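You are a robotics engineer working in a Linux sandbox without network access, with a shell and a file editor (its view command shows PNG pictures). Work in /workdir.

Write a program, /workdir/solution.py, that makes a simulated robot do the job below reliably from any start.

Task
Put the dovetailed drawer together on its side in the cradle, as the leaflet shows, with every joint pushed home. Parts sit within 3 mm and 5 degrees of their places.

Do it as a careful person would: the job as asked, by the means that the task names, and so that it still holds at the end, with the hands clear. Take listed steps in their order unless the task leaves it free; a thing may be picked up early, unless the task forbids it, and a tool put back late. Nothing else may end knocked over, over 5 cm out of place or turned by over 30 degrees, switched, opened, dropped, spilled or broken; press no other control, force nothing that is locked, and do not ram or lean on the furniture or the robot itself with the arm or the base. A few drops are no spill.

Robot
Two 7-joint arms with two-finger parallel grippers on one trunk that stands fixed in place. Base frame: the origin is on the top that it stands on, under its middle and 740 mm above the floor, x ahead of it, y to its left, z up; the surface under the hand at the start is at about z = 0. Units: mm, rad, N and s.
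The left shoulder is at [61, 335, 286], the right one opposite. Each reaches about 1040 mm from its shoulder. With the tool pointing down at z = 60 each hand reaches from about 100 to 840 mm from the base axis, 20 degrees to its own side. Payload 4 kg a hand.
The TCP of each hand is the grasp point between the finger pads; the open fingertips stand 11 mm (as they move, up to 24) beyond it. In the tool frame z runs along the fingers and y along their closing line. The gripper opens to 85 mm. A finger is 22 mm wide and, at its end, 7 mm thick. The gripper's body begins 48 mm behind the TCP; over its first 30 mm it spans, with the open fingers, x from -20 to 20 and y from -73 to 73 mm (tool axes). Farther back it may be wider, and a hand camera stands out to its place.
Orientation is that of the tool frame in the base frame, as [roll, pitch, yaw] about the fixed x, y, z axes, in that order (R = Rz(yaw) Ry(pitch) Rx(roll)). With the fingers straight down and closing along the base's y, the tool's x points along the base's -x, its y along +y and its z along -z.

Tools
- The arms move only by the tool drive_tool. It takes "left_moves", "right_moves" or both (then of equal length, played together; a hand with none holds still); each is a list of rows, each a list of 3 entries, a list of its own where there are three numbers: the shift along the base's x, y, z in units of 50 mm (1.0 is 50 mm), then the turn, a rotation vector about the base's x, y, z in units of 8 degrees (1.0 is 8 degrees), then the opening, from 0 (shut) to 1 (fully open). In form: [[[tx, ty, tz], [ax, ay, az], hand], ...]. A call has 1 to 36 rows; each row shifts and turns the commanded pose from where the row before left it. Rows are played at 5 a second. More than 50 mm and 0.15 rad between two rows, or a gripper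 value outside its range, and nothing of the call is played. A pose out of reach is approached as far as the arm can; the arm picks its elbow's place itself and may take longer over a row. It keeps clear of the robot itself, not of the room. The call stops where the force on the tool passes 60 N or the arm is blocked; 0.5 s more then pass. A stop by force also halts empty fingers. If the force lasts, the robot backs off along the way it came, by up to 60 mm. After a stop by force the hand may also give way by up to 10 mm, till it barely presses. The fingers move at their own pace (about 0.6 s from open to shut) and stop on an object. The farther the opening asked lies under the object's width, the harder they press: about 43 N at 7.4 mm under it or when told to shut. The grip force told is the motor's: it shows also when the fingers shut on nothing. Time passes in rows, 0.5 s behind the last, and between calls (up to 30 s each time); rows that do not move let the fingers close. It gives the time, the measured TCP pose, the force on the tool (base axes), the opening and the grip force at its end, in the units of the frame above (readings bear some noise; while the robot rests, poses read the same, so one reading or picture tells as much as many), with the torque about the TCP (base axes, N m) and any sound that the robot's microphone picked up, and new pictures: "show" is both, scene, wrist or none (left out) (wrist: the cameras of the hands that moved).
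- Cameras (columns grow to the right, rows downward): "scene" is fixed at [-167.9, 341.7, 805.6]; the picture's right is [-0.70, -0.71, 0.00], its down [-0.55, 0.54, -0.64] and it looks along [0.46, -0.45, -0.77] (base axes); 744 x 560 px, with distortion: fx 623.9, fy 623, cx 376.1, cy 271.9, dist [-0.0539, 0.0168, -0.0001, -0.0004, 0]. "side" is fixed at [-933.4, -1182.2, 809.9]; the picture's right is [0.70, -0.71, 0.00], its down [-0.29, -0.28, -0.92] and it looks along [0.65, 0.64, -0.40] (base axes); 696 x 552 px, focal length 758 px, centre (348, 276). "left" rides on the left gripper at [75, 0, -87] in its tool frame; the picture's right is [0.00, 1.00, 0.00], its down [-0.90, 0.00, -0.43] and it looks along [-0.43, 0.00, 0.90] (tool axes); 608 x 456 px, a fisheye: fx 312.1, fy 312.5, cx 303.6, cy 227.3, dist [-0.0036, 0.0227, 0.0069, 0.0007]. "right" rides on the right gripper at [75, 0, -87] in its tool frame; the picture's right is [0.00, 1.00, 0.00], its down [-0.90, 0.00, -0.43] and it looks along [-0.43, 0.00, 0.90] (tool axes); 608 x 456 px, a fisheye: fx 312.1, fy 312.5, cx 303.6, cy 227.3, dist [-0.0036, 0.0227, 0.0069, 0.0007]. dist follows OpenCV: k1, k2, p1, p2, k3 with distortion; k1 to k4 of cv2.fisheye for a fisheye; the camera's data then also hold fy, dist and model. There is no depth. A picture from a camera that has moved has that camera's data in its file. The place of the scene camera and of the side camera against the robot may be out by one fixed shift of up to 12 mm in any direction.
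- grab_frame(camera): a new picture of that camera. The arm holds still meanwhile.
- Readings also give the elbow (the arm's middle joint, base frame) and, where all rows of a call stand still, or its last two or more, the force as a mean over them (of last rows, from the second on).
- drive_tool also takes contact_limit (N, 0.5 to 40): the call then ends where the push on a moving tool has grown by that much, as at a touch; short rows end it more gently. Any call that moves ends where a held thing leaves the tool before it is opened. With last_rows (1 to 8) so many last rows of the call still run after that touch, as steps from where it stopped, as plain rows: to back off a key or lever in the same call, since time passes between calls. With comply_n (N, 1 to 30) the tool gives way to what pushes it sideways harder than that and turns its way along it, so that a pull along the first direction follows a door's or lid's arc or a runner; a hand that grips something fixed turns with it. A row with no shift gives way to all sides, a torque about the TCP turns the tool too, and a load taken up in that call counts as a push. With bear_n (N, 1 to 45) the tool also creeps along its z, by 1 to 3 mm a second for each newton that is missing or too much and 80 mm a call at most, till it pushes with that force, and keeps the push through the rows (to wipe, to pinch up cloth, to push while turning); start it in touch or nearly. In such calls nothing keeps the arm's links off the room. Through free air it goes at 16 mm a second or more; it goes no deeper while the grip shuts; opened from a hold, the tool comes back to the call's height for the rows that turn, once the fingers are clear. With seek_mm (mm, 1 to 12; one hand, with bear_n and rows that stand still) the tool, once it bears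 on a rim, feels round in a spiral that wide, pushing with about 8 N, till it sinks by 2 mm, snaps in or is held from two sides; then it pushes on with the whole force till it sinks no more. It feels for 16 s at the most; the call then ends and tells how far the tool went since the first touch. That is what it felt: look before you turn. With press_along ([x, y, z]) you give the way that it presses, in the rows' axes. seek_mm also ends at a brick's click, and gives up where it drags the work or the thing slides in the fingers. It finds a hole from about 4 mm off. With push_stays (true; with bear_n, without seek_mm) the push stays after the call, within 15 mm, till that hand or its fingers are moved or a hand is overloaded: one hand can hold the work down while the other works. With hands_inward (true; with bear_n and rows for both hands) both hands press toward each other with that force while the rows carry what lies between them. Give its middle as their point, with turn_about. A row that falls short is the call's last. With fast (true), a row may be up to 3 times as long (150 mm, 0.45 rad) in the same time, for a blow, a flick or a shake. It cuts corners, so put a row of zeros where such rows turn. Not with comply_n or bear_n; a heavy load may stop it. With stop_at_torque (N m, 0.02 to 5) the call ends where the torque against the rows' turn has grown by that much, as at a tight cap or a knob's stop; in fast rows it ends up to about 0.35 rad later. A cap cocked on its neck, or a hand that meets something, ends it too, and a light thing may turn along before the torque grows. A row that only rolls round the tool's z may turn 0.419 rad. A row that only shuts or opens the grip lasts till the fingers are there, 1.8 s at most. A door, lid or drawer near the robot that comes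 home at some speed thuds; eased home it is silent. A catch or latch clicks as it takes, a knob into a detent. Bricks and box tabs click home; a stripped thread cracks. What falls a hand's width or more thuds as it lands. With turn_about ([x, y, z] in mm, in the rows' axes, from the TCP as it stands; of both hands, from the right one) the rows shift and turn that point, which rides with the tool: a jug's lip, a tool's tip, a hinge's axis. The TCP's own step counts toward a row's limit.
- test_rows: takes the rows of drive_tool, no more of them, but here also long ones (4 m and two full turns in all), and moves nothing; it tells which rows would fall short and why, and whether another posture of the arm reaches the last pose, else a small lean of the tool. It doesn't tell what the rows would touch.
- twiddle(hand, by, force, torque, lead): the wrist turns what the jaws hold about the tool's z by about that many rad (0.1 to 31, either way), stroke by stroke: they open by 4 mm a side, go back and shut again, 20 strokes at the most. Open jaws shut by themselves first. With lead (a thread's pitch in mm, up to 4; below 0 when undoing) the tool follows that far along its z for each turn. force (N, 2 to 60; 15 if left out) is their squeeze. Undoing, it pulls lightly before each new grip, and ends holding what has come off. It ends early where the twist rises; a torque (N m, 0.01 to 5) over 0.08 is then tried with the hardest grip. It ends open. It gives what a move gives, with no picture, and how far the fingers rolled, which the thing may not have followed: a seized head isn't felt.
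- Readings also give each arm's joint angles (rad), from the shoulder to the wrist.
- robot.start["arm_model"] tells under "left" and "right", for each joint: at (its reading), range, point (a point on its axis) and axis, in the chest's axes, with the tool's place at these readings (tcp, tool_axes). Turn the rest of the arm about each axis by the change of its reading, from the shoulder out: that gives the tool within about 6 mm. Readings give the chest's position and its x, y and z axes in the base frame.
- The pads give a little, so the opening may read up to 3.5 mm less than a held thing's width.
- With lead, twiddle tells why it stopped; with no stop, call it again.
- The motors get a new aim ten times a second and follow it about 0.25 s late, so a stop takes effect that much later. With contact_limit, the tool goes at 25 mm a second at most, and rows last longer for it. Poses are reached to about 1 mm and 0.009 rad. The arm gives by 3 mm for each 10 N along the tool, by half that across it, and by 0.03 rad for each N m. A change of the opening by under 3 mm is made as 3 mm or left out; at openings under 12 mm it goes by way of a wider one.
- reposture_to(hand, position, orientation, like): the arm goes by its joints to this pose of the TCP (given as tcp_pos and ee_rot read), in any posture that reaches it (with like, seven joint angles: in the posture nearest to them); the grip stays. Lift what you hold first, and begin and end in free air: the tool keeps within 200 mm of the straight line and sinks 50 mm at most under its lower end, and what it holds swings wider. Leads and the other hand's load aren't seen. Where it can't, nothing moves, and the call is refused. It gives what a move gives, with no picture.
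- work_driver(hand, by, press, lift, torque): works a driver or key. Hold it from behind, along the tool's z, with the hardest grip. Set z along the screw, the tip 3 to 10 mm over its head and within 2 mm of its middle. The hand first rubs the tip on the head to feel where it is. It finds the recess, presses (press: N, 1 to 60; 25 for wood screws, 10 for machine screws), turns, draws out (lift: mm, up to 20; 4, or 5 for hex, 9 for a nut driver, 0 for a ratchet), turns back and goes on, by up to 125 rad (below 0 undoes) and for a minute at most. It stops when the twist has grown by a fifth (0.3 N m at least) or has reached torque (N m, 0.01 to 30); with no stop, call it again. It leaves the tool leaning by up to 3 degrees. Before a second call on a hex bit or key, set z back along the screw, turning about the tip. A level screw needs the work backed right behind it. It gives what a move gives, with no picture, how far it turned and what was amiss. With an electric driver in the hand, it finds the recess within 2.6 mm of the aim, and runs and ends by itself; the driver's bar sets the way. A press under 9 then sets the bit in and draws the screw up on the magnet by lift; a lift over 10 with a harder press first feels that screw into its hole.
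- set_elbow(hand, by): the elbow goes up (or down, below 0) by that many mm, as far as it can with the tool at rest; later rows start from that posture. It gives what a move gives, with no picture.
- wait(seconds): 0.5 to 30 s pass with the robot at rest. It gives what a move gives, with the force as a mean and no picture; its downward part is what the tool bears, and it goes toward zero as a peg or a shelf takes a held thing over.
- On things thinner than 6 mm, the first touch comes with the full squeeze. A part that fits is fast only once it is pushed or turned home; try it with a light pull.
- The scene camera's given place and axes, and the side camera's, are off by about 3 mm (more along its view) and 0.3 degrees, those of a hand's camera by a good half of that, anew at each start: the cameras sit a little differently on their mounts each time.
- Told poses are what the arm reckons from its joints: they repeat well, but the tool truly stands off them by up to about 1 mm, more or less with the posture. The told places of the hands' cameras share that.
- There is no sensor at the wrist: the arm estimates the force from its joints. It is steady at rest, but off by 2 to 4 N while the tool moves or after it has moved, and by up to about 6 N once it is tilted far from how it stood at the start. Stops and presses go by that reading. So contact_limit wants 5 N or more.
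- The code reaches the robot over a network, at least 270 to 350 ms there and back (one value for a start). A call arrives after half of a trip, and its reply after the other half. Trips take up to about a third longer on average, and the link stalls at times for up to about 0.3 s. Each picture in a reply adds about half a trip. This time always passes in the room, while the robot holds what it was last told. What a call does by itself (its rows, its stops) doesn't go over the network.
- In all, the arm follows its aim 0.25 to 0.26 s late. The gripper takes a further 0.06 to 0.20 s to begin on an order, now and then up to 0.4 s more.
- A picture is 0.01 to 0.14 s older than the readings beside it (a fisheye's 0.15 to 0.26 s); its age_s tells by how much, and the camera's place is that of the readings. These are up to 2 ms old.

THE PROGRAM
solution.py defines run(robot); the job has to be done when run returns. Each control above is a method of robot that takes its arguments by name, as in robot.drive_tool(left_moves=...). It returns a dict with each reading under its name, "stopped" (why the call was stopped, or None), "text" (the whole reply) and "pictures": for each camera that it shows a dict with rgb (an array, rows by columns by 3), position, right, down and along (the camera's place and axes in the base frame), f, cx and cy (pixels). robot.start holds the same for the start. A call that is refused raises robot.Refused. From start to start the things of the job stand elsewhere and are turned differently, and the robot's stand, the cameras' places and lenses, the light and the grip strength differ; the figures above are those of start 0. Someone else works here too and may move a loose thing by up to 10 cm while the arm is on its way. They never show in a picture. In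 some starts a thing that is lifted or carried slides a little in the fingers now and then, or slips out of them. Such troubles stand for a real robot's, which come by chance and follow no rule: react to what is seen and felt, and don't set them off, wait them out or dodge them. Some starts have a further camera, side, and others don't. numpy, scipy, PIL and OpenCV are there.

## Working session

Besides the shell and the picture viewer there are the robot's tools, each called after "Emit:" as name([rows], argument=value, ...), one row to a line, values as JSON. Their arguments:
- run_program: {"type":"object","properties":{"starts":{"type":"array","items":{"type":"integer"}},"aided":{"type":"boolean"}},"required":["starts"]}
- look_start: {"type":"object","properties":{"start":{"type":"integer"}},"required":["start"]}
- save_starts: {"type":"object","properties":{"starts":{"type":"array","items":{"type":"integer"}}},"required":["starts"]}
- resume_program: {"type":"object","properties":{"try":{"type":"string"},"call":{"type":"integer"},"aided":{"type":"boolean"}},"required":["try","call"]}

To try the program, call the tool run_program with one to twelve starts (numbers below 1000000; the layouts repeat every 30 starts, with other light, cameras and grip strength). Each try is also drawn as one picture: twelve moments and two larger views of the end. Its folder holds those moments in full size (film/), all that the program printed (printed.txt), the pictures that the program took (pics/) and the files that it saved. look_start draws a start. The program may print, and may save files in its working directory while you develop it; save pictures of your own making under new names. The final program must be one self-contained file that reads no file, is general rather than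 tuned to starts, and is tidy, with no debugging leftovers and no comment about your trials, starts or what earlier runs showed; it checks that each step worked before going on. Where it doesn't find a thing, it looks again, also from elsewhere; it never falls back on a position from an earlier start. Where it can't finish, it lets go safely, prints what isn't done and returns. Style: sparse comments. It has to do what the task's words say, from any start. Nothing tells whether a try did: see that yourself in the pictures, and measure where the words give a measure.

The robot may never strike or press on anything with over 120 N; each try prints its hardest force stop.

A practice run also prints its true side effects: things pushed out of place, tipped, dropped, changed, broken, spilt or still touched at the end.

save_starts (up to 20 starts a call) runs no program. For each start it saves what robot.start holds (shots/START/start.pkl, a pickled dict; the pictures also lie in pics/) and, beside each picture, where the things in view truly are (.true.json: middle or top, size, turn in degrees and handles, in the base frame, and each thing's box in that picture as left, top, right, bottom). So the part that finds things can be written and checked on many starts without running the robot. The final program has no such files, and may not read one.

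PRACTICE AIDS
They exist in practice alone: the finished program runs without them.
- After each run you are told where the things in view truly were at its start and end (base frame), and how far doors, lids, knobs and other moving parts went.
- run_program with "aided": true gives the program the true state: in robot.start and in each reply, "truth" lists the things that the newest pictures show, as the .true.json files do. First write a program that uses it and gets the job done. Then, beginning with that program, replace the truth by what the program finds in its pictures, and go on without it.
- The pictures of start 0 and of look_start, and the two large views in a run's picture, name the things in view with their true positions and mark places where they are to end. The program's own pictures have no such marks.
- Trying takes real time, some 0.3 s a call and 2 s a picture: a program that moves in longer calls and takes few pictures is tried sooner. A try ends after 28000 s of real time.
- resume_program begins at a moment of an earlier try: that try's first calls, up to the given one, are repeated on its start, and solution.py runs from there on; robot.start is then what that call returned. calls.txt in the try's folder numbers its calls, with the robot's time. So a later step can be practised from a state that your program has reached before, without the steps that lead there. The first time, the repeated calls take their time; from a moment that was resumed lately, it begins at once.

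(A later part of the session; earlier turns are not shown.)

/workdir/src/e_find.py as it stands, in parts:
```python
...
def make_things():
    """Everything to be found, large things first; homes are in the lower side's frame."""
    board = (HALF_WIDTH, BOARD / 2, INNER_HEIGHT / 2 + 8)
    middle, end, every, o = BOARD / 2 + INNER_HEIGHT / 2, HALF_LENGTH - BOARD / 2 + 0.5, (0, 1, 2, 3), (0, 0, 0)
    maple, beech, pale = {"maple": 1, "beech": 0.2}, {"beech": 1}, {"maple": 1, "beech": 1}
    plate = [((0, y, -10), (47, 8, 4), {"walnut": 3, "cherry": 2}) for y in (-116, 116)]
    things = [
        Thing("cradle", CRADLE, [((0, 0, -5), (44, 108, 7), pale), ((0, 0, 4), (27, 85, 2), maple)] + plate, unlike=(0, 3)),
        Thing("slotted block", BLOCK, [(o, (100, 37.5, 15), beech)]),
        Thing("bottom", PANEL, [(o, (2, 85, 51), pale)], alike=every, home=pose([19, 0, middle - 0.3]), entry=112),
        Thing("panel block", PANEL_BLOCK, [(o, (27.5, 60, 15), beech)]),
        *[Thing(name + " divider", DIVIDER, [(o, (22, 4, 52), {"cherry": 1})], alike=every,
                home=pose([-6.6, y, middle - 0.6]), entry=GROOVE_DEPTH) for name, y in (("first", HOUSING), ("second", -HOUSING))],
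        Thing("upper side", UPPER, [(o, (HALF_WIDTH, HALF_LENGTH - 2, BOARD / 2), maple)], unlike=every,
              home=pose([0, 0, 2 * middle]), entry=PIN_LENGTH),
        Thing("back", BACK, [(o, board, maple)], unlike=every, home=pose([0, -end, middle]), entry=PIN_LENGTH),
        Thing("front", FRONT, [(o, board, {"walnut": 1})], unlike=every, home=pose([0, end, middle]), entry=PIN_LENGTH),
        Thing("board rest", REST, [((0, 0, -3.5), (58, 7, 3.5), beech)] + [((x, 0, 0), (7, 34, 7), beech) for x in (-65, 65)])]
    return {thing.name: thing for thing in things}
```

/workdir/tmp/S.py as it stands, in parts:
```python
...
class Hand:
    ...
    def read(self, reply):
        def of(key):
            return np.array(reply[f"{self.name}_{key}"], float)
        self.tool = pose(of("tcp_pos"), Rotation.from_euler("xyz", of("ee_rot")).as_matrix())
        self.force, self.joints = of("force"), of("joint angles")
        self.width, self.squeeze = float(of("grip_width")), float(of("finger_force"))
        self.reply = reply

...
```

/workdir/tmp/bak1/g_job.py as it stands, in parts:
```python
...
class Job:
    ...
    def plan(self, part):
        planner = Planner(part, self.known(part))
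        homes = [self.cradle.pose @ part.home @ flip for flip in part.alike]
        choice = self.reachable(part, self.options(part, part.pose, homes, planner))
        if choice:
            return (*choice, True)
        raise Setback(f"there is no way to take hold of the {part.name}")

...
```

```bash
cd /workdir; cp solution.py tmp/solution_clean_v1.py; ls start0 start0/pics pics | head -40; ls shots/1 shots/1/pics; cat shots/1/pics/000_scene.true.json | head -80; ls runs/044_start1000
```

```text
pics:

start0:
pics

start0/pics:
000_left.json
000_left.png
000_right.json
000_right.png
000_scene.json
000_scene.png
000_side.json
000_side.png
shots/1:
pics
start.pkl

shots/1/pics:
000_left.json
000_left.png
000_left.true.json
000_right.json
000_right.png
000_right.true.json
000_scene.json
000_scene.png
000_scene.true.json
000_side.json
000_side.png
000_side.true.json
{"time_s": 0.0, "things": [{"name": "drawer front", "centre": [184.0, 120.0, 60.0], "size": [31.0, 56.0, 119.0], "yaw": -105.0, "tilt": 0, "foot_top_z": [0.0, 119.0], "box": [367, 346, 392, 415]}, {"name": "drawer back", "centre": [458.0, 223.0, 68.0], "size": [12.0, 56.0, 119.0], "yaw": -7.0, "tilt": 0, "foot_top_z": [8.0, 127.0], "box": [215, 289, 249, 321]}, {"name": "drawer bottom", "centre": [307.0, -101.0, 60.0], "size": [173.0, 4.0, 104.0], "yaw": 15.0, "tilt": 3, "foot_top_z": [8.0, 112.0], "box": [381, 249, 460, 317]}, {"name": "divider", "centre": [359.0, 234.0, 60.0], "size": [8.0, 44.0, 104.0], "yaw": -7.0, "tilt": 0, "foot_top_z": [8.0, 112.0], "box": [251, 332, 274, 368]}, {"name": "divider", "centre": [409.0, 228.0, 60.0], "size": [8.0, 44.0, 104.0], "yaw": -7.0, "tilt": 0, "foot_top_z": [8.0, 112.0], "box": [239, 313, 259, 338]}, {"name": "upper drawer side", "centre": [218.0, -283.0, 15.0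], "size": [190.0, 56.0, 12.0], "yaw": -113.0, "tilt": 8, "foot_top_z": [-1.0, 31.0], "box": [465, 263, 560, 298]}, {"name": "drawer leaflet", "centre": [577.0, -86.0, 133.0], "size": [420.0, 193.0, 265.0], "yaw": -89.0, "tilt": 0, "foot_top_z": [0.0, 265.0], "box": [212, 91, 427, 311]}, {"name": "slotted block", "centre": [384.0, 231.0, 15.0], "size": [200.0, 75.0, 30.0], "yaw": -7.0, "tilt": 0, "foot_top_z": [0.0, 30.0], "box": [258, 329, 298, 394]}, {"name": "slim diamond", "centre": [470.0, 425.0, 10.0], "size": [30.0, 93.0, 20.0], "yaw": -83.0, "tilt": 0, "foot_top_z": [0.0, 20.0], "box": [122, 376, 156, 411]}, {"name": "carton leaflet", "centre": [631.0, 405.0, 133.0], "size": [420.0, 193.0, 265.0], "yaw": 90.0, "tilt": 0, "foot_top_z": [0.0, 265.0], "box": [-10, 197, 217, 434]}, {"name": "panel block", "centre": [308.0, -103.0, 15.0], "size": [55.0, 120.0, 30.0], "yaw": -75.0, "tilt": 0, "foot_top_z": [0.0, 30.0], "box": [386, 283, 446, 324]}, {"name": "slim diamond", "centre": [375.0, 472.0, 10.0], "size": [30.0, 93.0, 20.0], "yaw": -86.0, "tilt": 0, "foot_top_z": [0.0, 20.0], "box": [125, 424, 158, 464]}, {"name": "slim diamond", "centre": [280.0, 425.0, 10.0], "size": [30.0, 93.0, 20.0], "yaw": -96.0, "tilt": 0, "foot_top_z": [0.0, 20.0], "box": [182, 442, 209, 489]}, {"name": "lower drawer side", "centre": [320.0, 70.0, 15.0], "size": [190.0, 56.0, 12.0], "yaw": -90.0, "tilt": 0, "foot_top_z": [9.0, 21.0], "box": [299, 306, 393, 375]}, {"name": "slim diamond", "centre": [470.0, 520.0, 10.0], "size": [30.0, 93.0, 20.0], "yaw": -99.0, "tilt": 0, "foot_top_z": [0.0, 20.0], "box": [78, 401, 99, 446]}, {"name": "board rest", "centre": [290.0, -229.0, 7.0], "size": [68.0, 144.0, 14.0], "yaw": -116.0, "tilt": 0, "foot_top_z": [0.0, 14.0], "box": [442, 248, 498, 306]}]}calls.txt
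film
film.png
pics
printed.txt
solution.py
```

View /workdir/start0/pics/000_scene.png

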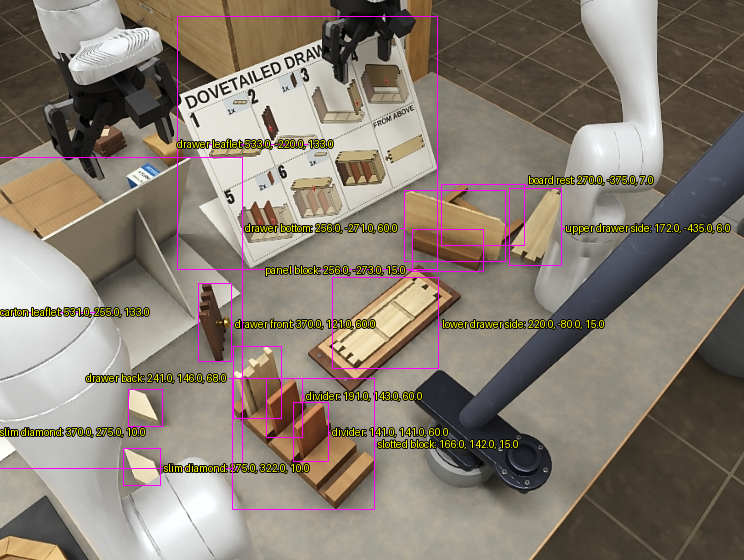

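View /workdir/runs/044_start1000/film.png

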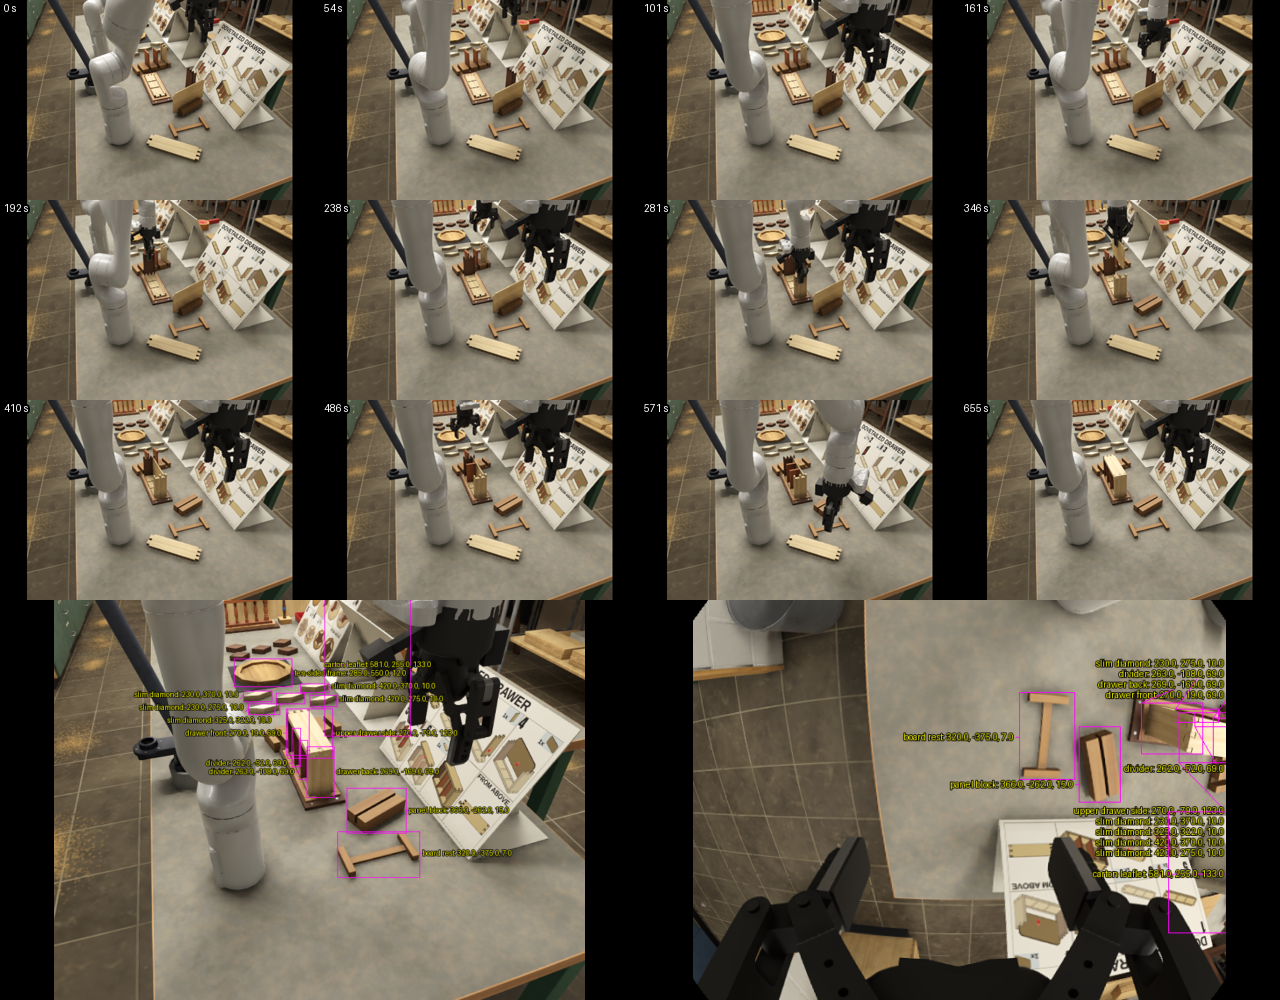

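```bash
cd /workdir; export OMP_NUM_THREADS=1 OPENBLAS_NUM_THREADS=1; cat > tools/t50.py <<'E'
import glob,pickle,sys,numpy as np,collections,re
rows=[]
for f in sorted(sum((glob.glob(f'runs/{r}_start*/log.pkl') for r in sys.argv[1:]),[])):
    L=pickle.load(open(f,'rb'))
    last=None
    for _,d,m in L[::-1]:
        t=m['truth']
        if not t: continue
        t=t if isinstance(t,list) else t.get('things',t)
        by=collections.defaultdict(list)
        for x in t: by[x['name']].append(x)
        if len(by['divider'])==2 and by['drawer bottom'] and by['upper drawer side'] and by['drawer front'] and by['drawer back'] and by['upper drawer side'][0]['centre'][2]==123:
            last=by;break
    if not last: print(f,'none');continue
    c=lambda n:np.array([x['centre'] for x in last[n]])
    ref=(c('upper drawer side')[0,0]+c('drawer front')[0,0]+c('drawer back')[0,0]+c('drawer bottom')[0,0]-19)/4
    o=c('divider')[:,0]-ref
    rev=[l for l in open(f.replace('log.pkl','notes.txt')) if ' review ' in l and 'divider' in l][-2:]
    print(f.split('/')[1],o,[x['tilt'] for x in last['divider']],[x['size'] for x in last['divider']][0],[re.search(r'off=\[(\S+)',l).group(1) for l in rev]); rows+=list(o)
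rows=np.array(rows);print(len(rows),rows.mean(),rows.std(),rows.min(),rows.max())
E
python tools/t50.py 037 038 040 041
```

```text
037_start163 [-7.5 -6.5] [0, 0] [8.0, 44.0, 104.0] ['-0.55', '-0.78']
runs/037_start174/log.pkl none
037_start182 [-6. -6.] [0, 0] [8.0, 44.0, 104.0] ['-0.61', '-0.00']
037_start184 [-6.75 -6.75] [0, 0] [8.0, 44.0, 104.0] ['-0.45', '0.04']
037_start185 [-6. -7.] [0, 0] [8.0, 44.0, 104.0] ['-0.83', '-1.14']
037_start187 [-5.75 -6.75] [0, 0] [8.0, 44.0, 104.0] ['0.45', '-0.19']
037_start191 [-6.75 -6.75] [0, 0] [8.0, 44.0, 104.0] ['-0.90', '0.21']
037_start192 [-6.25 -6.25] [0, 0] [8.0, 44.0, 104.0] ['0.55', '-0.45']
037_start194 [-7. -7.] [0, 0] [8.0, 44.0, 104.0] ['-0.56', '0.17']
runs/037_start195/log.pkl none
038_start174 [-6. -7.] [0, 0] [8.0, 44.0, 104.0] ['-0.73', '-0.01']
038_start195 [-7. -7.] [0, 0] [8.0, 44.0, 104.0] ['0.73', '1.58']
038_start196 [-6. -8.] [0, 0] [8.0, 44.0, 104.0] ['-0.30', '1.95']
038_start197 [-6.75 -6.75] [0, 0] [8.0, 44.0, 104.0] ['-0.79', '-0.42']
038_start198 [-6.25 -7.25] [0, 0] [8.0, 44.0, 104.0] ['-0.46', '-0.78']
038_start199 [-5.5 -6.5] [0, 0] [8.0, 44.0, 104.0] ['-0.04', '0.26']
038_start200 [-7. -6.] [0, 0] [8.0, 44.0, 104.0] ['-0.82', '-1.48']
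038_start201 [-6.75 -6.75] [0, 0] [8.0, 44.0, 104.0] ['0.18', '-0.10']
038_start202 [-7. -7.] [0, 0] [8.0, 44.0, 104.0] ['-1.32', '-1.69']
runs/038_start203/log.pkl none
040_start151 [-7. -7.] [0, 0] [8.0, 44.0, 104.0] ['0.50', '0.94']
040_start203 [-7. -7.] [0, 0] [8.0, 44.0, 104.0] ['-1.34', '-0.85']
040_start205 [-6.75 -6.75] [0, 0] [8.0, 44.0, 104.0] ['-0.59', '-0.46']
040_start206 [-6.5 -6.5] [0, 0] [8.0, 44.0, 104.0] ['-0.13', '-0.15']
040_start207 [-7. -7.] [0, 0] [8.0, 44.0, 104.0] ['-0.49', '-0.49']
040_start208 [-7.5 -7.5] [0, 0] [8.0, 44.0, 104.0] ['-1.55', '-0.40']
040_start209 [-6.25 -7.25] [0, 0] [8.0, 44.0, 104.0] ['0.30', '1.12']
040_start210 [-7. -8.] [0, 0] [8.0, 44.0, 104.0] ['-2.76', '-1.72']
041_start211 [-6.5 -5.5] [0, 0] [8.0, 44.0, 104.0] ['0.44', '1.67']
041_start212 [-6.75 -9.75] [1, 0] [8.0, 44.0, 104.0] ['0.06', '-2.00']
041_start213 [-7.25 -6.25] [0, 0] [8.0, 44.0, 104.0] ['-0.18', '1.20']
041_start214 [-6. -6.] [0, 0] [8.0, 44.0, 104.0] ['-0.64', '0.37']
041_start215 [-7. -7.] [0, 0] [8.0, 44.0, 104.0] ['-1.02', '0.33']
041_start216 [-5.75 -5.75] [1, 0] [8.0, 44.0, 104.0] ['0.47', '1.69']
041_start217 [-5.75 -6.75] [0, 0] [8.0, 44.0, 104.0] ['0.41', '0.37']
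041_start218 [-5. -7.] [0, 0] [8.0, 44.0, 104.0] ['0.06', '2.46']
041_start219 [-5.75 -6.75] [0, 0] [8.0, 44.0, 104.0] ['-1.23', '0.26']
041_start220 [-6. -7.] [0, 0] [8.0, 44.0, 104.0] ['-0.10', '0.69']
041_start221 [-7. -7.] [0, 0] [8.0, 44.0, 104.0] ['-0.99', '-1.13']
041_start222 [-6. -6.] [0, 0] [8.0, 44.0, 104.0] ['-0.38', '-0.13']
74 -6.662162162162162 0.6808585007384115 -9.75 -5.0
```

```bash
cd /workdir; export OMP_NUM_THREADS=1 OPENBLAS_NUM_THREADS=1; cp -r src tmp/bak6; sed -i 's/home=pose(\[-6.6, y, middle - 0.6\])/home=pose([-6, y, middle - 0.6])/' src/e_find.py; grep -n "middle - 0.6" src/e_find.py; bash tools/b.sh; cat tools/n.sh; cat tools/ov.py; cat tools/resume.py; cat tools/t23.py; cat tmp/p1.py | head -30
```

```text
306:                home=pose([-6, y, middle - 0.6]), entry=GROOVE_DEPTH) for name, y in (("first", HOUSING), ("second", -HOUSING))],
# n.sh RUN FROM COUNT : the main lines of a run's notes
grep -E "plan|SETB|FORCED|STOP|REFUS|down|grip|met |via|review|accept (${4:-zzz})" runs/$1/notes.txt | sed 's/it found no way there; nothing moved//; s/\.[0-9][0-9]\([] ]\)/\1/g' | cut -c1-150 | tail -n +$2 | head -$3
from logs import *
run=sys.argv[1]; log=load_log(run); sc=float(sys.argv[2]); ims=[]
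roi=[int(a) for a in sys.argv[3].split(',')] if ',' in sys.argv[3] else None
for a in sys.argv[4:]:
    raw=a.endswith('r'); i=int(a.rstrip('r')); _,v,k=log[i]
    im=cv2.resize((255*(v.rgb/255)**0.75).astype(np.uint8),None,fx=sc,fy=sc,interpolation=cv2.INTER_CUBIC)
    if not raw:
      for n,T,idx,hits in k.get('overlay',[]):
        uv=v.project(apply(T,getattr(S,n).points[idx]))
        for p,h in zip(uv,hits): cv2.circle(im,tuple(int(round(c*16)) for c in (p+0.5)*sc-0.5),int(16*max(.8,sc/3.5)),(0,160,255) if h>0.5 else (255,0,0),-1,cv2.LINE_AA,4)
    if roi: im=im[int(roi[1]*sc):int(roi[3]*sc),int(roi[0]*sc):int(roi[2]*sc)].copy()
    cv2.putText(im,a,(5,22),0,.8,(255,255,0),2); ims.append(im)
sheet(ims,'tmp/a.png',1900)
"""resume.py RUN VIEW [experiment.py] : builds solution.py that starts from the state logged at that view"""
import sys,pickle,glob,base64
log=pickle.load(open(f'/workdir/runs/{sys.argv[1]}/log.pkl','rb')); i=int(sys.argv[2]); k=log[i][2]
st=dict(things={n:(None if p is None else p.tolist(),f) for n,(p,f) in k['things'].items()},hand=k['hand'],load=k['load'],hold=None if k['hold'] is None else k['hold'].tolist(),
        mounts={e[2]['hand']:e[1]['mount'].tolist() for e in log[:i+1] if e is log[i] or e is not log[0] and e is not log[1]},width=k['width'],extra=k.get('extra'))
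src=''.join(open(f).read() for f in sorted(glob.glob('/workdir/src/*.py')))+open('/workdir/tools/x_debug.py').read()
src+='\nSTATE='+repr(st).replace('np.True_','True').replace('np.False_','False')+'''
def begin(job):
    for n,(p,f) in STATE['things'].items(): job.things[n].pose=None if p is None else np.array(p); job.things[n].fitted=f
    for h in job.hands:
        h.mount=np.array(STATE['mounts'].get(h.name,MOUNT))
        if h.name==STATE['hand']:
            me=h
            if STATE['load']: h.load=job.things[STATE['load']]; h.gripped=h.hold=np.array(STATE['hold']); h.grasp=Grasp(h.hold,h.width,h.width,0); h.opening=0
    job.frame=job.cradle.pose
    return me
'''
src+=open(sys.argv[3]).read() if len(sys.argv)>3 else '\ndef experiment(job,hand): job.work()\n'
open('/workdir/solution.py','w').write(src); print('call',k['call'],k['hand'],k['load'])
# t23.py RUN VIEW PART [twist]: offline plan from a logged state
from logs import *
class R:
    def __init__(s,n): s.start=pickle.load(open(f'shots/{n%30}/start.pkl','rb'))
def job_at(run,i):
    log=load_log(run); job=Job(R(int(run.split('start')[1]))); job.views=[v for t,v,k in log[2:10]]
    for n,(p,f) in log[i][2]['things'].items(): job.things[n].pose,job.things[n].fitted=p,f
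    return job,log
def chain(job,part):
    for step in range(4):
        t0=time.time(); planner=Planner(part,job.known(part),job.doubt); state=part,part.pose,job.takes(part,part.pose,planner),planner
        direct=job.way_home(*state); way=direct or job.way_aside(part,state[2],planner,job.hands)
        if not way: print('  none; takes',len(state[2]),'%.1fs'%(time.time()-t0)); return False
        h,g,goal=way; a,b=part.pose@inv(g.hold),goal@inv(g.hold)
        print('  ',h.name,'span%d'%g.span,'cost%.1f'%g.cost,a[:3,3].round(),a[:3,2],'->',b[:3,3].round(),b[:3,2],'up',goal[2,:3].round(1),'%.1fs'%(time.time()-t0))
        if direct: return True
        part.pose=goal
if __name__=='__main__':
    job,log=job_at(sys.argv[1],int(sys.argv[2])); part=job.things[sys.argv[3]]
    if len(sys.argv)>4: part.pose=twist(np.array(eval(sys.argv[4]))*[1,1,1,1e-3,1e-3,1e-3])
    chain(job,part)
import re
def sub(path, old, new):
    s=open(path).read(); assert s.count(old)==1,(path,old[:60],s.count(old)); open(path,'w').write(s.replace(old,new))
def between(path,a,b,new):
    s=open(path).read(); i=s.index(a); j=s.index(b,i); open(path,'w').write(s[:i]+new+s[j:])
```

Emit:
run_program(starts=[1005,1006,1009,1003], aided=true)

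```text
start 1005: the program ran to its end; ended at 1588 s after 472 calls; force stops 0; side effects: none; picture: runs/045_start1005/film.png
truly, at the start (base frame, mm): drawer front middle [179.0, -68.0, 15.0], turned -88.0 degrees; drawer back middle [347.0, 141.0, 68.0], turned -30.0 degrees; drawer bottom middle [321.0, -186.0, 60.0], turned 6.0 degrees; divider middle [260.0, 190.0, 60.0], turned -30.0 degrees; divider middle [304.0, 165.0, 60.0], turned -30.0 degrees; upper drawer side middle [404.0, -409.0, 14.0], turned -123.0 degrees; drawer leaflet middle [633.0, -171.0, 133.0], turned -88.0 degrees; board rest middle [329.0, -344.0, 7.0], turned -106.0 degrees; panel block middle [321.0, -189.0, 15.0], turned -84.0 degrees; slotted block middle [282.0, 178.0, 15.0], turned -30.0 degrees; carton leaflet middle [631.0, 305.0, 133.0], turned 90.0 degrees; slim diamond middle [470.0, 325.0, 10.0], turned -83.0 degrees; lower drawer side middle [320.0, -30.0, 15.0], turned -90.0 degrees; slim diamond middle [375.0, 372.0, 10.0], turned -86.0 degrees; slim diamond middle [280.0, 325.0, 10.0], turned -96.0 degrees; slim diamond middle [470.0, 420.0, 10.0], turned -99.0 degrees
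truly, at the end (base frame, mm): drawer front middle [320.0, 69.0, 69.0], turned -90.0 degrees; drawer back middle [320.0, -120.0, 69.0], turned -90.0 degrees; drawer bottom middle [339.0, -30.0, 69.0], turned -90.0 degrees; divider middle [315.0, -58.0, 69.0], turned -90.0 degrees; divider middle [315.0, -2.0, 69.0], turned -90.0 degrees; upper drawer side middle [320.0, -30.0, 123.0], turned -90.0 degrees; slim diamond middle [280.0, 420.0, 10.0], turned -82.0 degrees; slim diamond middle [375.0, 372.0, 10.0], turned -86.0 degrees; slim diamond middle [280.0, 325.0, 10.0], turned -96.0 degrees; ten-sided frame middle [335.0, 600.0, 12.0], turned -90.0 degrees; slim diamond middle [470.0, 420.0, 10.0], turned -99.0 degrees; board rest middle [329.0, -344.0, 7.0], turned -107.0 degrees; slim diamond middle [470.0, 325.0, 10.0], turned -83.0 degrees; slotted block middle [282.0, 178.0, 15.0], turned -30.0 degrees
Setback: the front slipped out of the fingers.
Setback: the upper side slipped out of the fingers.
The drawer is together.
fitted [1, 1, 1, 1, 1, 1] calls 472 views 130

start 1006: the program ran to its end; ended at 3598 s after 757 calls; force stops 0; side effects: none; picture: runs/045_start1006/film.png
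truly, at the start (base frame, mm): drawer front middle [119.0, 47.0, 60.0], turned -106.0 degrees; drawer back middle [319.0, 188.0, 68.0], turned -22.0 degrees; drawer bottom middle [227.0, -204.0, 60.0], turned -12.0 degrees; divider middle [226.0, 225.0, 60.0], turned -22.0 degrees; divider middle [272.0, 206.0, 60.0], turned -22.0 degrees; upper drawer side middle [273.0, -422.0, 16.0], turned 51.0 degrees; drawer leaflet middle [580.0, -138.0, 133.0], turned -88.0 degrees; carton leaflet middle [581.0, 305.0, 133.0], turned 90.0 degrees; slim diamond middle [420.0, 325.0, 10.0], turned -83.0 degrees; lower drawer side middle [270.0, -30.0, 15.0], turned -90.0 degrees; panel block middle [227.0, -206.0, 15.0], turned -102.0 degrees; slim diamond middle [420.0, 420.0, 10.0], turned -99.0 degrees; slim diamond middle [325.0, 372.0, 10.0], turned -86.0 degrees; slotted block middle [249.0, 216.0, 15.0], turned -22.0 degrees; board rest middle [231.0, -340.0, 7.0], turned -103.0 degrees; slim diamond middle [230.0, 325.0, 10.0], turned -96.0 degrees
truly, at the end (base frame, mm): drawer front middle [270.0, 68.0, 69.0], turned -89.0 degrees; drawer back middle [271.0, -120.0, 69.0], turned -90.0 degrees; drawer bottom middle [290.0, -32.0, 69.0], turned -90.0 degrees; divider middle [264.0, -60.0, 69.0], turned -89.0 degrees; divider middle [265.0, 13.0, 67.0], turned -90.0 degrees; upper drawer side middle [94.0, -5.0, 6.0], turned -99.0 degrees; slim diamond middle [230.0, 420.0, 10.0], turned -82.0 degrees; slim diamond middle [325.0, 372.0, 10.0], turned -86.0 degrees; slim diamond middle [420.0, 420.0, 10.0], turned -99.0 degrees; slim diamond middle [230.0, 325.0, 10.0], turned -96.0 degrees; ten-sided frame middle [285.0, 600.0, 12.0], turned -90.0 degrees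; slim diamond middle [420.0, 325.0, 10.0], turned -83.0 degrees; board rest middle [232.0, -341.0, 7.0], turned -104.0 degrees; slotted block middle [249.0, 216.0, 15.0], turned -22.0 degrees; carton leaflet middle [581.0, 305.0, 133.0], turned 90.0 degrees
The front stands askew; setting it right.
Setback: the upper side isn't where it was seen.
Setback: the upper side slipped out of the fingers.
The first divider isn't home.
Setback: there is no way to take hold of the first divider.
Setback: there is no way to take hold of the first divider.
Setback: there is no way to take hold of the first divider.
Setback: there is no way to take hold of the first divider.
Setback: there is no way to take hold of the first divider.
Setback: there is no way to take hold of the first divider.
Setback: there is no way to take hold of the first divider.
Setback: there is no way to take hold of the first divider.
Setback: there is no way to take hold of the first divider.
Setback: there is no way to take hold of the first divider.
Setback: there is no way to take hold of the first divider.
Setback: there is no way to take hold of the first divider.
Setback: there is no way to take hold of the first divider.
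Setback: there is no way to take hold of the first divider.
Setback: there is no way to take hold of the first divider.
Setback: there is no way to take hold of the first divider.
Setback: there is no way to take hold of the first divider.
Setback: there is no way to take hold of the first divider.
Setback: there is no way to take hold of the first divider.
Setback: there is no way to take hold of the first divider.
Setback: there is no way to take hold of the first divider.
Setback: there is no way to take hold of the first divider.
Not done: first divider, upper side.
fitted [1, 1, 1, 0, 1, 0] calls 757 views 319

start 1009: the program ran to its end; ended at 844 s after 267 calls; force stops 0; side effects: none; picture: runs/045_start1009/film.png
truly, at the start (base frame, mm): drawer front middle [477.0, 26.0, 60.0], turned 79.0 degrees; drawer back middle [476.0, 134.0, 68.0], turned -21.0 degrees; drawer bottom middle [239.0, -260.0, 60.0], turned 13.0 degrees; divider middle [382.0, 171.0, 60.0], turned -21.0 degrees; divider middle [429.0, 153.0, 60.0], turned -21.0 degrees; upper drawer side middle [274.0, -451.0, 15.0], turned 77.0 degrees; drawer leaflet middle [596.0, -235.0, 133.0], turned -89.0 degrees; slotted block middle [406.0, 162.0, 15.0], turned -21.0 degrees; board rest middle [370.0, -375.0, 7.0], turned -90.0 degrees; carton leaflet middle [631.0, 255.0, 133.0], turned 90.0 degrees; slim diamond middle [470.0, 275.0, 10.0], turned -83.0 degrees; slim diamond middle [375.0, 322.0, 10.0], turned -86.0 degrees; slim diamond middle [280.0, 275.0, 10.0], turned -96.0 degrees; panel block middle [239.0, -262.0, 15.0], turned -77.0 degrees; slim diamond middle [470.0, 370.0, 10.0], turned -99.0 degrees; lower drawer side middle [320.0, -80.0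, 15.0], turned -90.0 degrees
truly, at the end (base frame, mm): drawer front middle [320.0, 18.0, 69.0], turned -90.0 degrees; drawer back middle [321.0, -169.0, 69.0], turned -90.0 degrees; drawer bottom middle [339.0, -80.0, 69.0], turned 90.0 degrees; divider middle [314.0, -53.0, 69.0], turned -90.0 degrees; divider middle [314.0, -108.0, 69.0], turned -90.0 degrees; upper drawer side middle [320.0, -80.0, 123.0], turned -90.0 degrees; slim diamond middle [280.0, 370.0, 10.0], turned -82.0 degrees; ten-sided frame middle [335.0, 550.0, 12.0], turned -90.0 degrees; slim diamond middle [375.0, 322.0, 10.0], turned -86.0 degrees; board rest middle [368.0, -374.0, 7.0], turned -92.0 degrees; slim diamond middle [280.0, 275.0, 10.0], turned -96.0 degrees; slim diamond middle [470.0, 370.0, 10.0], turned -99.0 degrees; slim diamond middle [470.0, 275.0, 10.0], turned -83.0 degrees; panel block middle [239.0, -262.0, 15.0], turned -77.0 degrees
The second divider stands askew; setting it right.
Setback: the upper side isn't where it was seen.
The drawer is together.
fitted [1, 1, 1, 1, 1, 1] calls 267 views 77

start 1003: the program ran to its end; ended at 834 s after 256 calls; force stops 0; side effects: none; picture: runs/045_start1003/film.png
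truly, at the start (base frame, mm): drawer front middle [474.0, -68.0, 15.0], turned -72.0 degrees; drawer back middle [374.0, 145.0, 68.0], turned 25.0 degrees; drawer bottom middle [282.0, -236.0, 60.0], turned -6.0 degrees; divider middle [283.0, 103.0, 60.0], turned 25.0 degrees; divider middle [329.0, 124.0, 60.0], turned 25.0 degrees; upper drawer side middle [390.0, -462.0, 9.0], turned -82.0 degrees; drawer leaflet middle [612.0, -293.0, 133.0], turned -84.0 degrees; board rest middle [370.0, -375.0, 7.0], turned -90.0 degrees; carton leaflet middle [631.0, 255.0, 133.0], turned 90.0 degrees; panel block middle [282.0, -239.0, 15.0], turned -96.0 degrees; slim diamond middle [470.0, 275.0, 10.0], turned -83.0 degrees; slotted block middle [306.0, 113.0, 15.0], turned 25.0 degrees; lower drawer side middle [320.0, -80.0, 15.0], turned -90.0 degrees
truly, at the end (base frame, mm): drawer front middle [319.0, 18.0, 69.0], turned -90.0 degrees; drawer back middle [320.0, -170.0, 69.0], turned -90.0 degrees; drawer bottom middle [339.0, -80.0, 69.0], turned -90.0 degrees; divider middle [314.0, -108.0, 69.0], turned 90.0 degrees; divider middle [313.0, -53.0, 69.0], turned -90.0 degrees; upper drawer side middle [320.0, -80.0, 123.0], turned -90.0 degrees; slim diamond middle [280.0, 370.0, 10.0], turned -82.0 degrees; ten-sided frame middle [335.0, 550.0, 12.0], turned -90.0 degrees; slim diamond middle [375.0, 322.0, 10.0], turned -86.0 degrees; board rest middle [370.0, -375.0, 7.0], turned -90.0 degrees; slim diamond middle [280.0, 275.0, 10.0], turned -96.0 degrees; slim diamond middle [470.0, 370.0, 10.0], turned -99.0 degrees; slim diamond middle [470.0, 275.0, 10.0], turned -83.0 degrees; panel block middle [282.0, -242.0, 15.0], turned -97.0 degrees
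The drawer is together.
fitted [1, 1, 1, 1, 1, 1] calls 256 views 71
```

```bash
cd /workdir; export OMP_NUM_THREADS=1 OPENBLAS_NUM_THREADS=1; grep -n "plan upper" runs/045_start1006/notes.txt | head; n=$(grep -n "plan upper" runs/045_start1006/notes.txt | tail -3 | head -1| cut -d: -f1); sed -n "$n,+95p" runs/045_start1006/notes.txt | grep -v "accept \(slot\|panel\|board\)" | cut -c1-200
```

```text
176:#223 v56 plan upper side hand=right span=56.00 direct=True start=[273.24 -422.37 23.19 | -35 174 890] end=[269.44 -29.96 130.40 | 207 206 -1561]
204:#255 v71 plan upper side hand=right span=56.00 direct=True start=[305.68 -500.56 21.71 | -5 0 868] end=[269.34 -29.77 138.60 | 2 0 -1571]
#223 v56 plan upper side hand=right span=56.00 direct=True start=[273.24 -422.37 23.19 | -35 174 890] end=[269.44 -29.96 130.40 | 207 206 -1561]
#224 v56 swing left extra=0 t=726.60
#226 v56 swing right extra=0 t=730.70
#227 v57 accept upper side ok=True fit=q0.89 c0.96 m0.89 n389 pose=[273.50 -421.84 16.27 | 20 -140 2453]
#227 v57 approach upper side off=[-0.07 -0.12 -0.28 | -0 -8 -2]
#228 v58 accept upper side ok=False fit=q0.47 c0.51 m0.35 n747 pose=[273.75 -421.99 16.27 | 21 -140 2453]
#228 v58 approach upper side off=[0.00 0.00 0.00 | 0 0 0]
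#228 v58 SETBACK the upper side isn't where it was seen 
#230 v58 swing right extra=0 t=742.70
#232 v59 swing right extra=0 t=760.30
#235 v61 swing right extra=0 t=779.90
#238 v62 swing left extra=0 t=800.60
#240 v63 swing left extra=0 t=806.90
#243 v65 swing left extra=0 t=814.60
#245 v66 swing left extra=0 t=832.90
#247 v66 swing right extra=0 t=836.90
#249 v67 swing right extra=0 t=844.00
#251 v68 swing right extra=0 t=861.30
#252 v69 accept upper side ok=True fit=q0.84 c0.96 m0.84 n1957 pose=[305.70 -500.63 6.84 | -4 5 2438]
#253 v69 swing right extra=0 t=869.90
#255 v71 review front fit=q0.83 c0.84 m0.81 n665 off=[-0.34 -1.39 -0.43 | -5 1 13] ok=True leans=False
#255 v71 review back fit=q0.83 c0.93 m0.81 n507 off=[0.42 -0.30 -0.01 | 0 4 -1] ok=True leans=False
#255 v71 review bottom fit=q0.83 c0.82 m0.83 n261 off=[0.31 -0.07 -1.55 | -2 2 3] ok=True leans=False
#255 v71 review first divider fit=q0.79 c0.73 m0.79 n338 off=[0.94 -0.84 -0.11 | -1 -1 6] ok=True leans=False
#255 v71 review second divider fit=q0.77 c0.75 m0.77 n391 off=[-0.39 -1.48 -0.89 | -2 2 10] ok=True leans=False
#255 v71 plan upper side hand=right span=56.00 direct=True start=[305.68 -500.56 21.71 | -5 0 868] end=[269.34 -29.77 138.60 | 2 0 -1571]
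#259 v71 swing right extra=135 t=892.50
#260 v72 accept upper side ok=True fit=q0.90 c0.96 m0.90 n356 pose=[305.30 -501.15 6.61 | -4 0 2438]
#260 v72 approach upper side off=[-0.02 0.66 -0.23 | -3 -2 -1]
#261 v73 accept upper side ok=True fit=q0.89 c0.95 m0.89 n719 pose=[305.11 -500.82 6.34 | -1 -2 2438]
#261 v73 approach upper side off=[0.36 -0.13 -0.27 | -1 -2 0]
#264 v73 grip upper side width=56.00 squeeze=32.40 force=[-1.8 -0.5  1.6]
#266 v74 slip upper side firm=q0.79 n235 x=[-0.39 -0.46  3.33] best=q0.79 n235 bx=[-0.39 -0.46  3.33] moved=False
#271 v74 SETBACK the upper side slipped out of the fingers 
#273 v74 swing right extra=0 t=928.90
#275 v75 swing right extra=0 t=947.90
#278 v77 swing right extra=0 t=967.60
#281 v78 swing left extra=0 t=988.40
#283 v79 swing left extra=0 t=994.80
#286 v81 swing left extra=0 t=1002.10
#288 v82 swing left extra=0 t=1020.00
#290 v82 swing right extra=0 t=1037.00
#293 v85 accept upper side ok=True fit=q0.90 c0.95 m0.90 n1784 pose=[94.31 -4.75 6.86 | 2 8 -151]
#295 v87 review front fit=q0.78 c0.71 m0.76 n656 off=[-0.76 -1.47 0.48 | -4 1 13] ok=True leans=False
#295 v87 review back fit=q0.82 c0.93 m0.80 n510 off=[0.08 0.22 0.67 | -1 5 -1] ok=True leans=False
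#295 v87 review bottom fit=q0.75 c0.76 m0.75 n257 off=[0.03 0.59 -0.77 | -1 0 1] ok=True leans=False
#295 v87 review first divider fit=q0.40 c0.88 m0.40 n379 off=[-1.19 -0.08 1.23 | -244 -2 4] ok=False leans=True
#295 v87 review second divider fit=q0.73 c0.86 m0.73 n392 off=[-0.71 -1.20 0.41 | -3 -0 8] ok=True leans=False
#295 v87 SETBACK there is no way to take hold of the first divider 
#296 v87 swing right extra=0 t=1072.10
#298 v88 swing right extra=0 t=1090.60
#301 v90 swing right extra=0 t=1110.30
#304 v91 swing left extra=0 t=1131.00
#306 v92 swing left extra=0 t=1137.60
#309 v94 swing left extra=0 t=1144.80
#311 v95 swing left extra=0 t=1162.50
#313 v95 swing right extra=0 t=1178.90
#316 v97 swing right extra=0 t=1185.80
#317 v98 accept upper side ok=True fit=q0.86 c0.94 m0.86 n1735 pose=[93.75 -5.43 6.24 | -1 5 -151]
#317 v98 accept first divider ok=True fit=q0.75 c0.96 m0.71 n470 pose=[264.77 10.06 50.31 | -346 -5 1]
#317 v98 SETBACK there is no way to take hold of the first divider 
#318 v98 swing right extra=0 t=1204.50
#320 v99 swing right extra=0 t=1222.90
#323 v101 swing right extra=0 t=1242.80
#326 v102 swing left extra=0 t=1263.70
#328 v103 swing left extra=0 t=1270.40
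#331 v105 swing left extra=0 t=1277.80
#333 v106 swing left extra=0 t=1282.80
#336 v109 accept upper side ok=True fit=q0.87 c0.93 m0.87 n1801 pose=[95.49 -4.31 6.93 | 7 7 -153]
#336 v109 accept first divider ok=True fit=q0.67 c0.84 m0.67 n608 pose=[264.83 13.44 72.57 | -329 6 -47]
#336 v109 SETBACK there is no way to take hold of the first divider 
#337 v109 swing left extra=0 t=1308.20
#339 v109 swing right extra=0 t=1315.20
#341 v110 swing right extra=0 t=1333.00
#344 v112 swing right extra=0 t=1352.90
#347 v113 swing left extra=0 t=1373.50
#349 v114 swing left extra=0 t=1380.20
#352 v116 swing left extra=0 t=1387.90
#354 v117 swing left extra=0 t=1392.80
#357 v120 accept upper side ok=True fit=q0.90 c0.92 m0.90 n1902 pose=[94.76 -5.14 6.99 | 5 9 -151]
#357 v120 accept first divider ok=True fit=q0.78 c0.86 m0.78 n489 pose=[264.92 13.33 66.65 | -327 19 16]
```

View /workdir/runs/045_start1006/film.png

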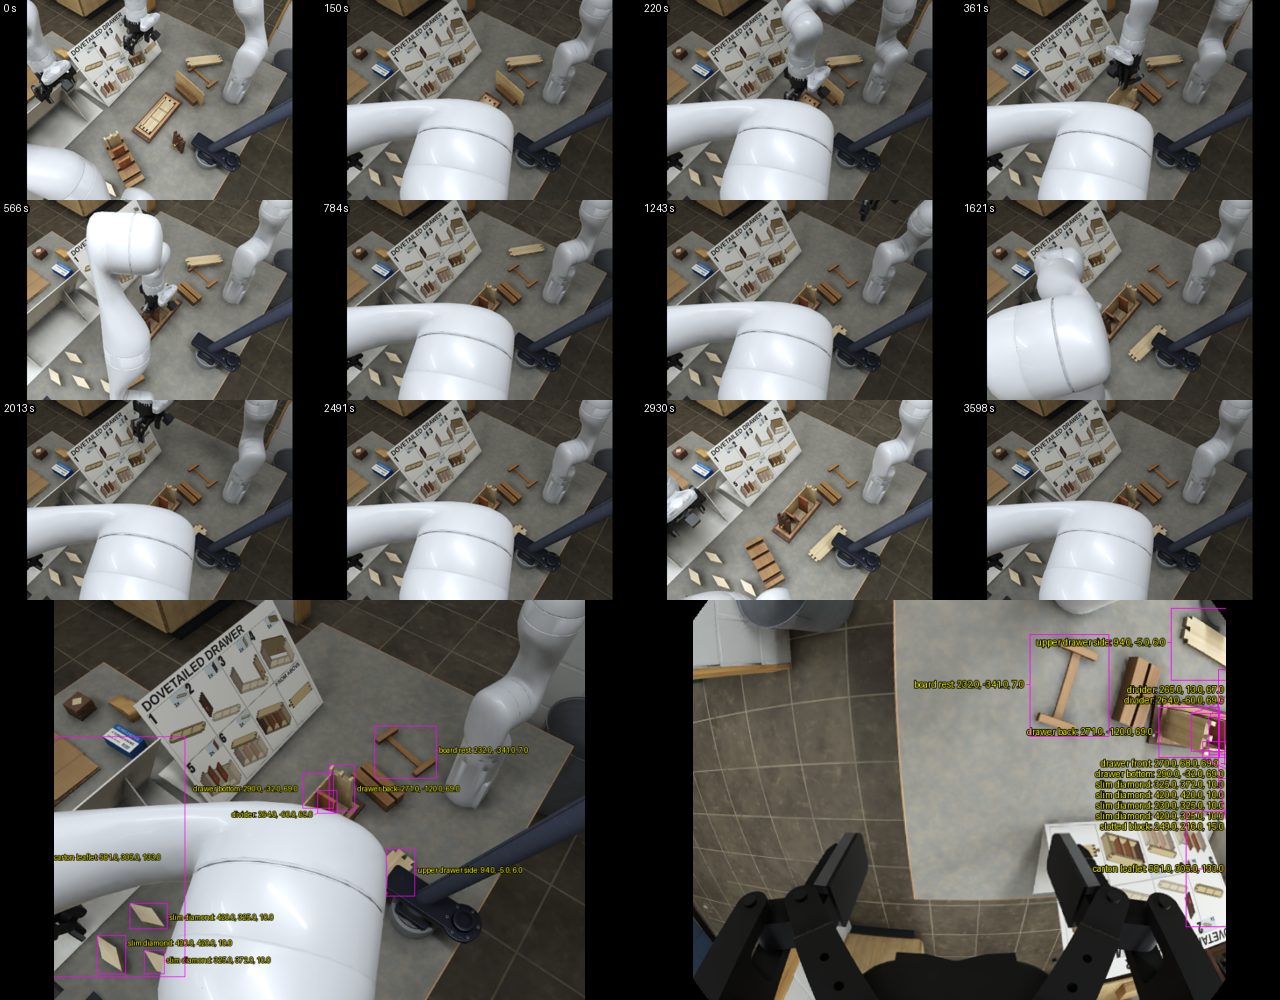

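```bash
cd /workdir; export OMP_NUM_THREADS=1 OPENBLAS_NUM_THREADS=1; cat > tools/t51.py <<'E'
import glob,re,collections,numpy as np
st=collections.defaultdict(lambda:[0,0,0]); ev=[]
for f in sorted(glob.glob('runs/0[2-9]*/notes.txt')):
    L=open(f).read().split('\n')
    if any('FORCED' in l for l in L): continue
    cur=None;pz={}
    for l in L:
        m=re.search(r'accept (.*?) ok=True.*pose=\[\S+ \S+ (\S+)',l)
        if m: pz[m.group(1)]=float(m.group(2))
        m=re.search(r'plan (.*?) hand=\w+ span=(\S+) direct=(\w+) start=\[(\S+) (\S+) (\S+)',l)
        if m: plan=m
        m=re.search(r'^#(\d+) v\d+ grip (.*?) width',l)
        if m:
            name=m.group(2); dz=float(plan.group(6))-pz.get(name,0)
            key=(name if name in('upper side','bottom') else 'div' if 'div' in name else 'end', float(plan.group(2))>20, plan.group(3), (dz<9) if name=='upper side' else None)
            cur=dict(key=key,call=int(m.group(1)),stage='lift',slid=False); st[key][0]+=1
        if cur:
            if ' slip ' in l:
                cur['stage']='carry' if cur['stage']=='lift' else 'fit'
                if 'moved=True' in l and not cur['slid']: cur['slid']=re.search(r'bx=(\[.*?\])',l).group(1); st[cur['key']][1]+=1; ev.append((cur['key'],f.split('/')[1],'slid',cur['stage'],cur['slid']))
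            if 'slipped out' in l:
                st[cur['key']][2]+=1; ev.append((cur['key'],f.split('/')[1],'OUT',cur['stage'],int(re.match(r'#(\d+)',l).group(1))-cur['call'])); cur=None
            elif ' press ' in l or ' down ' in l: cur=None
for k in sorted(st,key=str): print(k,st[k])
for e in sorted(ev,key=str):
    if e[2]=='OUT' or e[0][0]=='upper side': print(*e)
E
python tools/t51.py
```

```text
Traceback (most recent call last):
  File "/workdir/tools/t51.py", line 14, in <module>
    name=m.group(2); dz=float(plan.group(6))-pz.get(name,0)
                              ^^^^
NameError: name 'plan' is not defined
```

```bash
cd /workdir; export OMP_NUM_THREADS=1 OPENBLAS_NUM_THREADS=1; sed -i 's/    cur=None;pz={}/    cur=None;pz={};plan=None/; s/        if m:\n            name/X/; s/^        if m:$/        if m and plan:/' tools/t51.py; python tools/t51.py
```

```text
('bottom', False, 'True', None) [59, 8, 0]
('div', False, 'False', None) [2, 1, 0]
('div', False, 'True', None) [114, 14, 0]
('end', False, 'False', None) [30, 4, 1]
('end', False, 'True', None) [114, 27, 2]
('end', True, 'False', None) [17, 3, 2]
('upper side', False, 'False', False) [13, 1, 3]
('upper side', True, 'False', True) [1, 0, 1]
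('upper side', True, 'True', False) [53, 19, 10]
('upper side', True, 'True', True) [14, 5, 2]
('end', False, 'False', None) 038_start174 OUT lift 4
('end', False, 'True', None) 034_start158 OUT lift 3
('end', False, 'True', None) 038_start174 OUT lift 3
('end', True, 'False', None) 037_start195 OUT lift 2
('end', True, 'False', None) 045_start1005 OUT lift 2
('upper side', False, 'False', False) 038_start174 OUT lift 2
('upper side', False, 'False', False) 038_start174 OUT lift 2
('upper side', False, 'False', False) 038_start174 OUT lift 3
('upper side', False, 'False', False) 038_start174 slid carry [ 1.63  0.01 -0.65]
('upper side', True, 'False', True) 038_start174 OUT lift 4
('upper side', True, 'True', False) 026_start92 OUT fit 12
('upper side', True, 'True', False) 026_start92 slid fit [  6.62   0.31 -11.08]
('upper side', True, 'True', False) 026_start94 slid carry [ 3.68 -0.2  -6.12]
('upper side', True, 'True', False) 034_start151 slid fit [ 5.15  0.05 25.7 ]
('upper side', True, 'True', False) 034_start158 slid carry [ 4.17  1.63 -5.51]
('upper side', True, 'True', False) 037_start163 OUT lift 2
('upper side', True, 'True', False) 037_start192 slid carry [ 2.94  0.16 -5.42]
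('upper side', True, 'True', False) 037_start194 OUT lift 2
('upper side', True, 'True', False) 037_start194 OUT lift 2
('upper side', True, 'True', False) 037_start194 slid fit [ 5.25  0.13 -2.86]
('upper side', True, 'True', False) 038_start174 OUT lift 3
('upper side', True, 'True', False) 038_start195 slid fit [ 5.67 -0.05 -2.02]
('upper side', True, 'True', False) 038_start197 slid fit [ 4.28  0.05 -6.25]
('upper side', True, 'True', False) 038_start199 slid fit [  6.39   0.49 -23.61]
('upper side', True, 'True', False) 040_start151 slid fit [ 2.69  0.06 -2.17]
('upper side', True, 'True', False) 040_start206 OUT carry 3
('upper side', True, 'True', False) 040_start206 slid carry [ 2.09  0.11 -1.56]
('upper side', True, 'True', False) 040_start207 slid fit [ 5.3   0.06 -5.2 ]
('upper side', True, 'True', False) 040_start210 OUT carry 3
('upper side', True, 'True', False) 041_start212 slid fit [ 0.4  -1.14 44.86]
('upper side', True, 'True', False) 041_start214 slid fit [ 3.75 -0.19 -6.79]
('upper side', True, 'True', False) 041_start216 OUT lift 1
('upper side', True, 'True', False) 041_start216 slid fit [ 2.61 -0.07 -9.73]
('upper side', True, 'True', False) 041_start220 slid fit [ 1.7  -0.51 24.11]
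('upper side', True, 'True', False) 042_start212 slid fit [ 0.9  -1.94 40.6 ]
('upper side', True, 'True', False) 045_start1005 OUT fit 9
('upper side', True, 'True', False) 045_start1005 slid fit [ 3.93  0.04 -4.52]
('upper side', True, 'True', False) 045_start1006 OUT carry 7
('upper side', True, 'True', False) 045_start1009 slid fit [  5.22  -0.01 -11.07]
('upper side', True, 'True', True) 034_start159 slid carry [  1.42  -0.6  -69.76]
('upper side', True, 'True', True) 037_start185 slid carry [   6.01    0.55 -100.64]
('upper side', True, 'True', True) 039_start174 slid fit [1.14 1.2  7.49]
('upper side', True, 'True', True) 040_start209 OUT carry 3
('upper side', True, 'True', True) 040_start209 OUT fit 10
('upper side', True, 'True', True) 040_start209 slid fit [ 11.07   0.92 -14.41]
('upper side', True, 'True', True) 041_start215 slid fit [  5.6   -0.05 -45.79]
```

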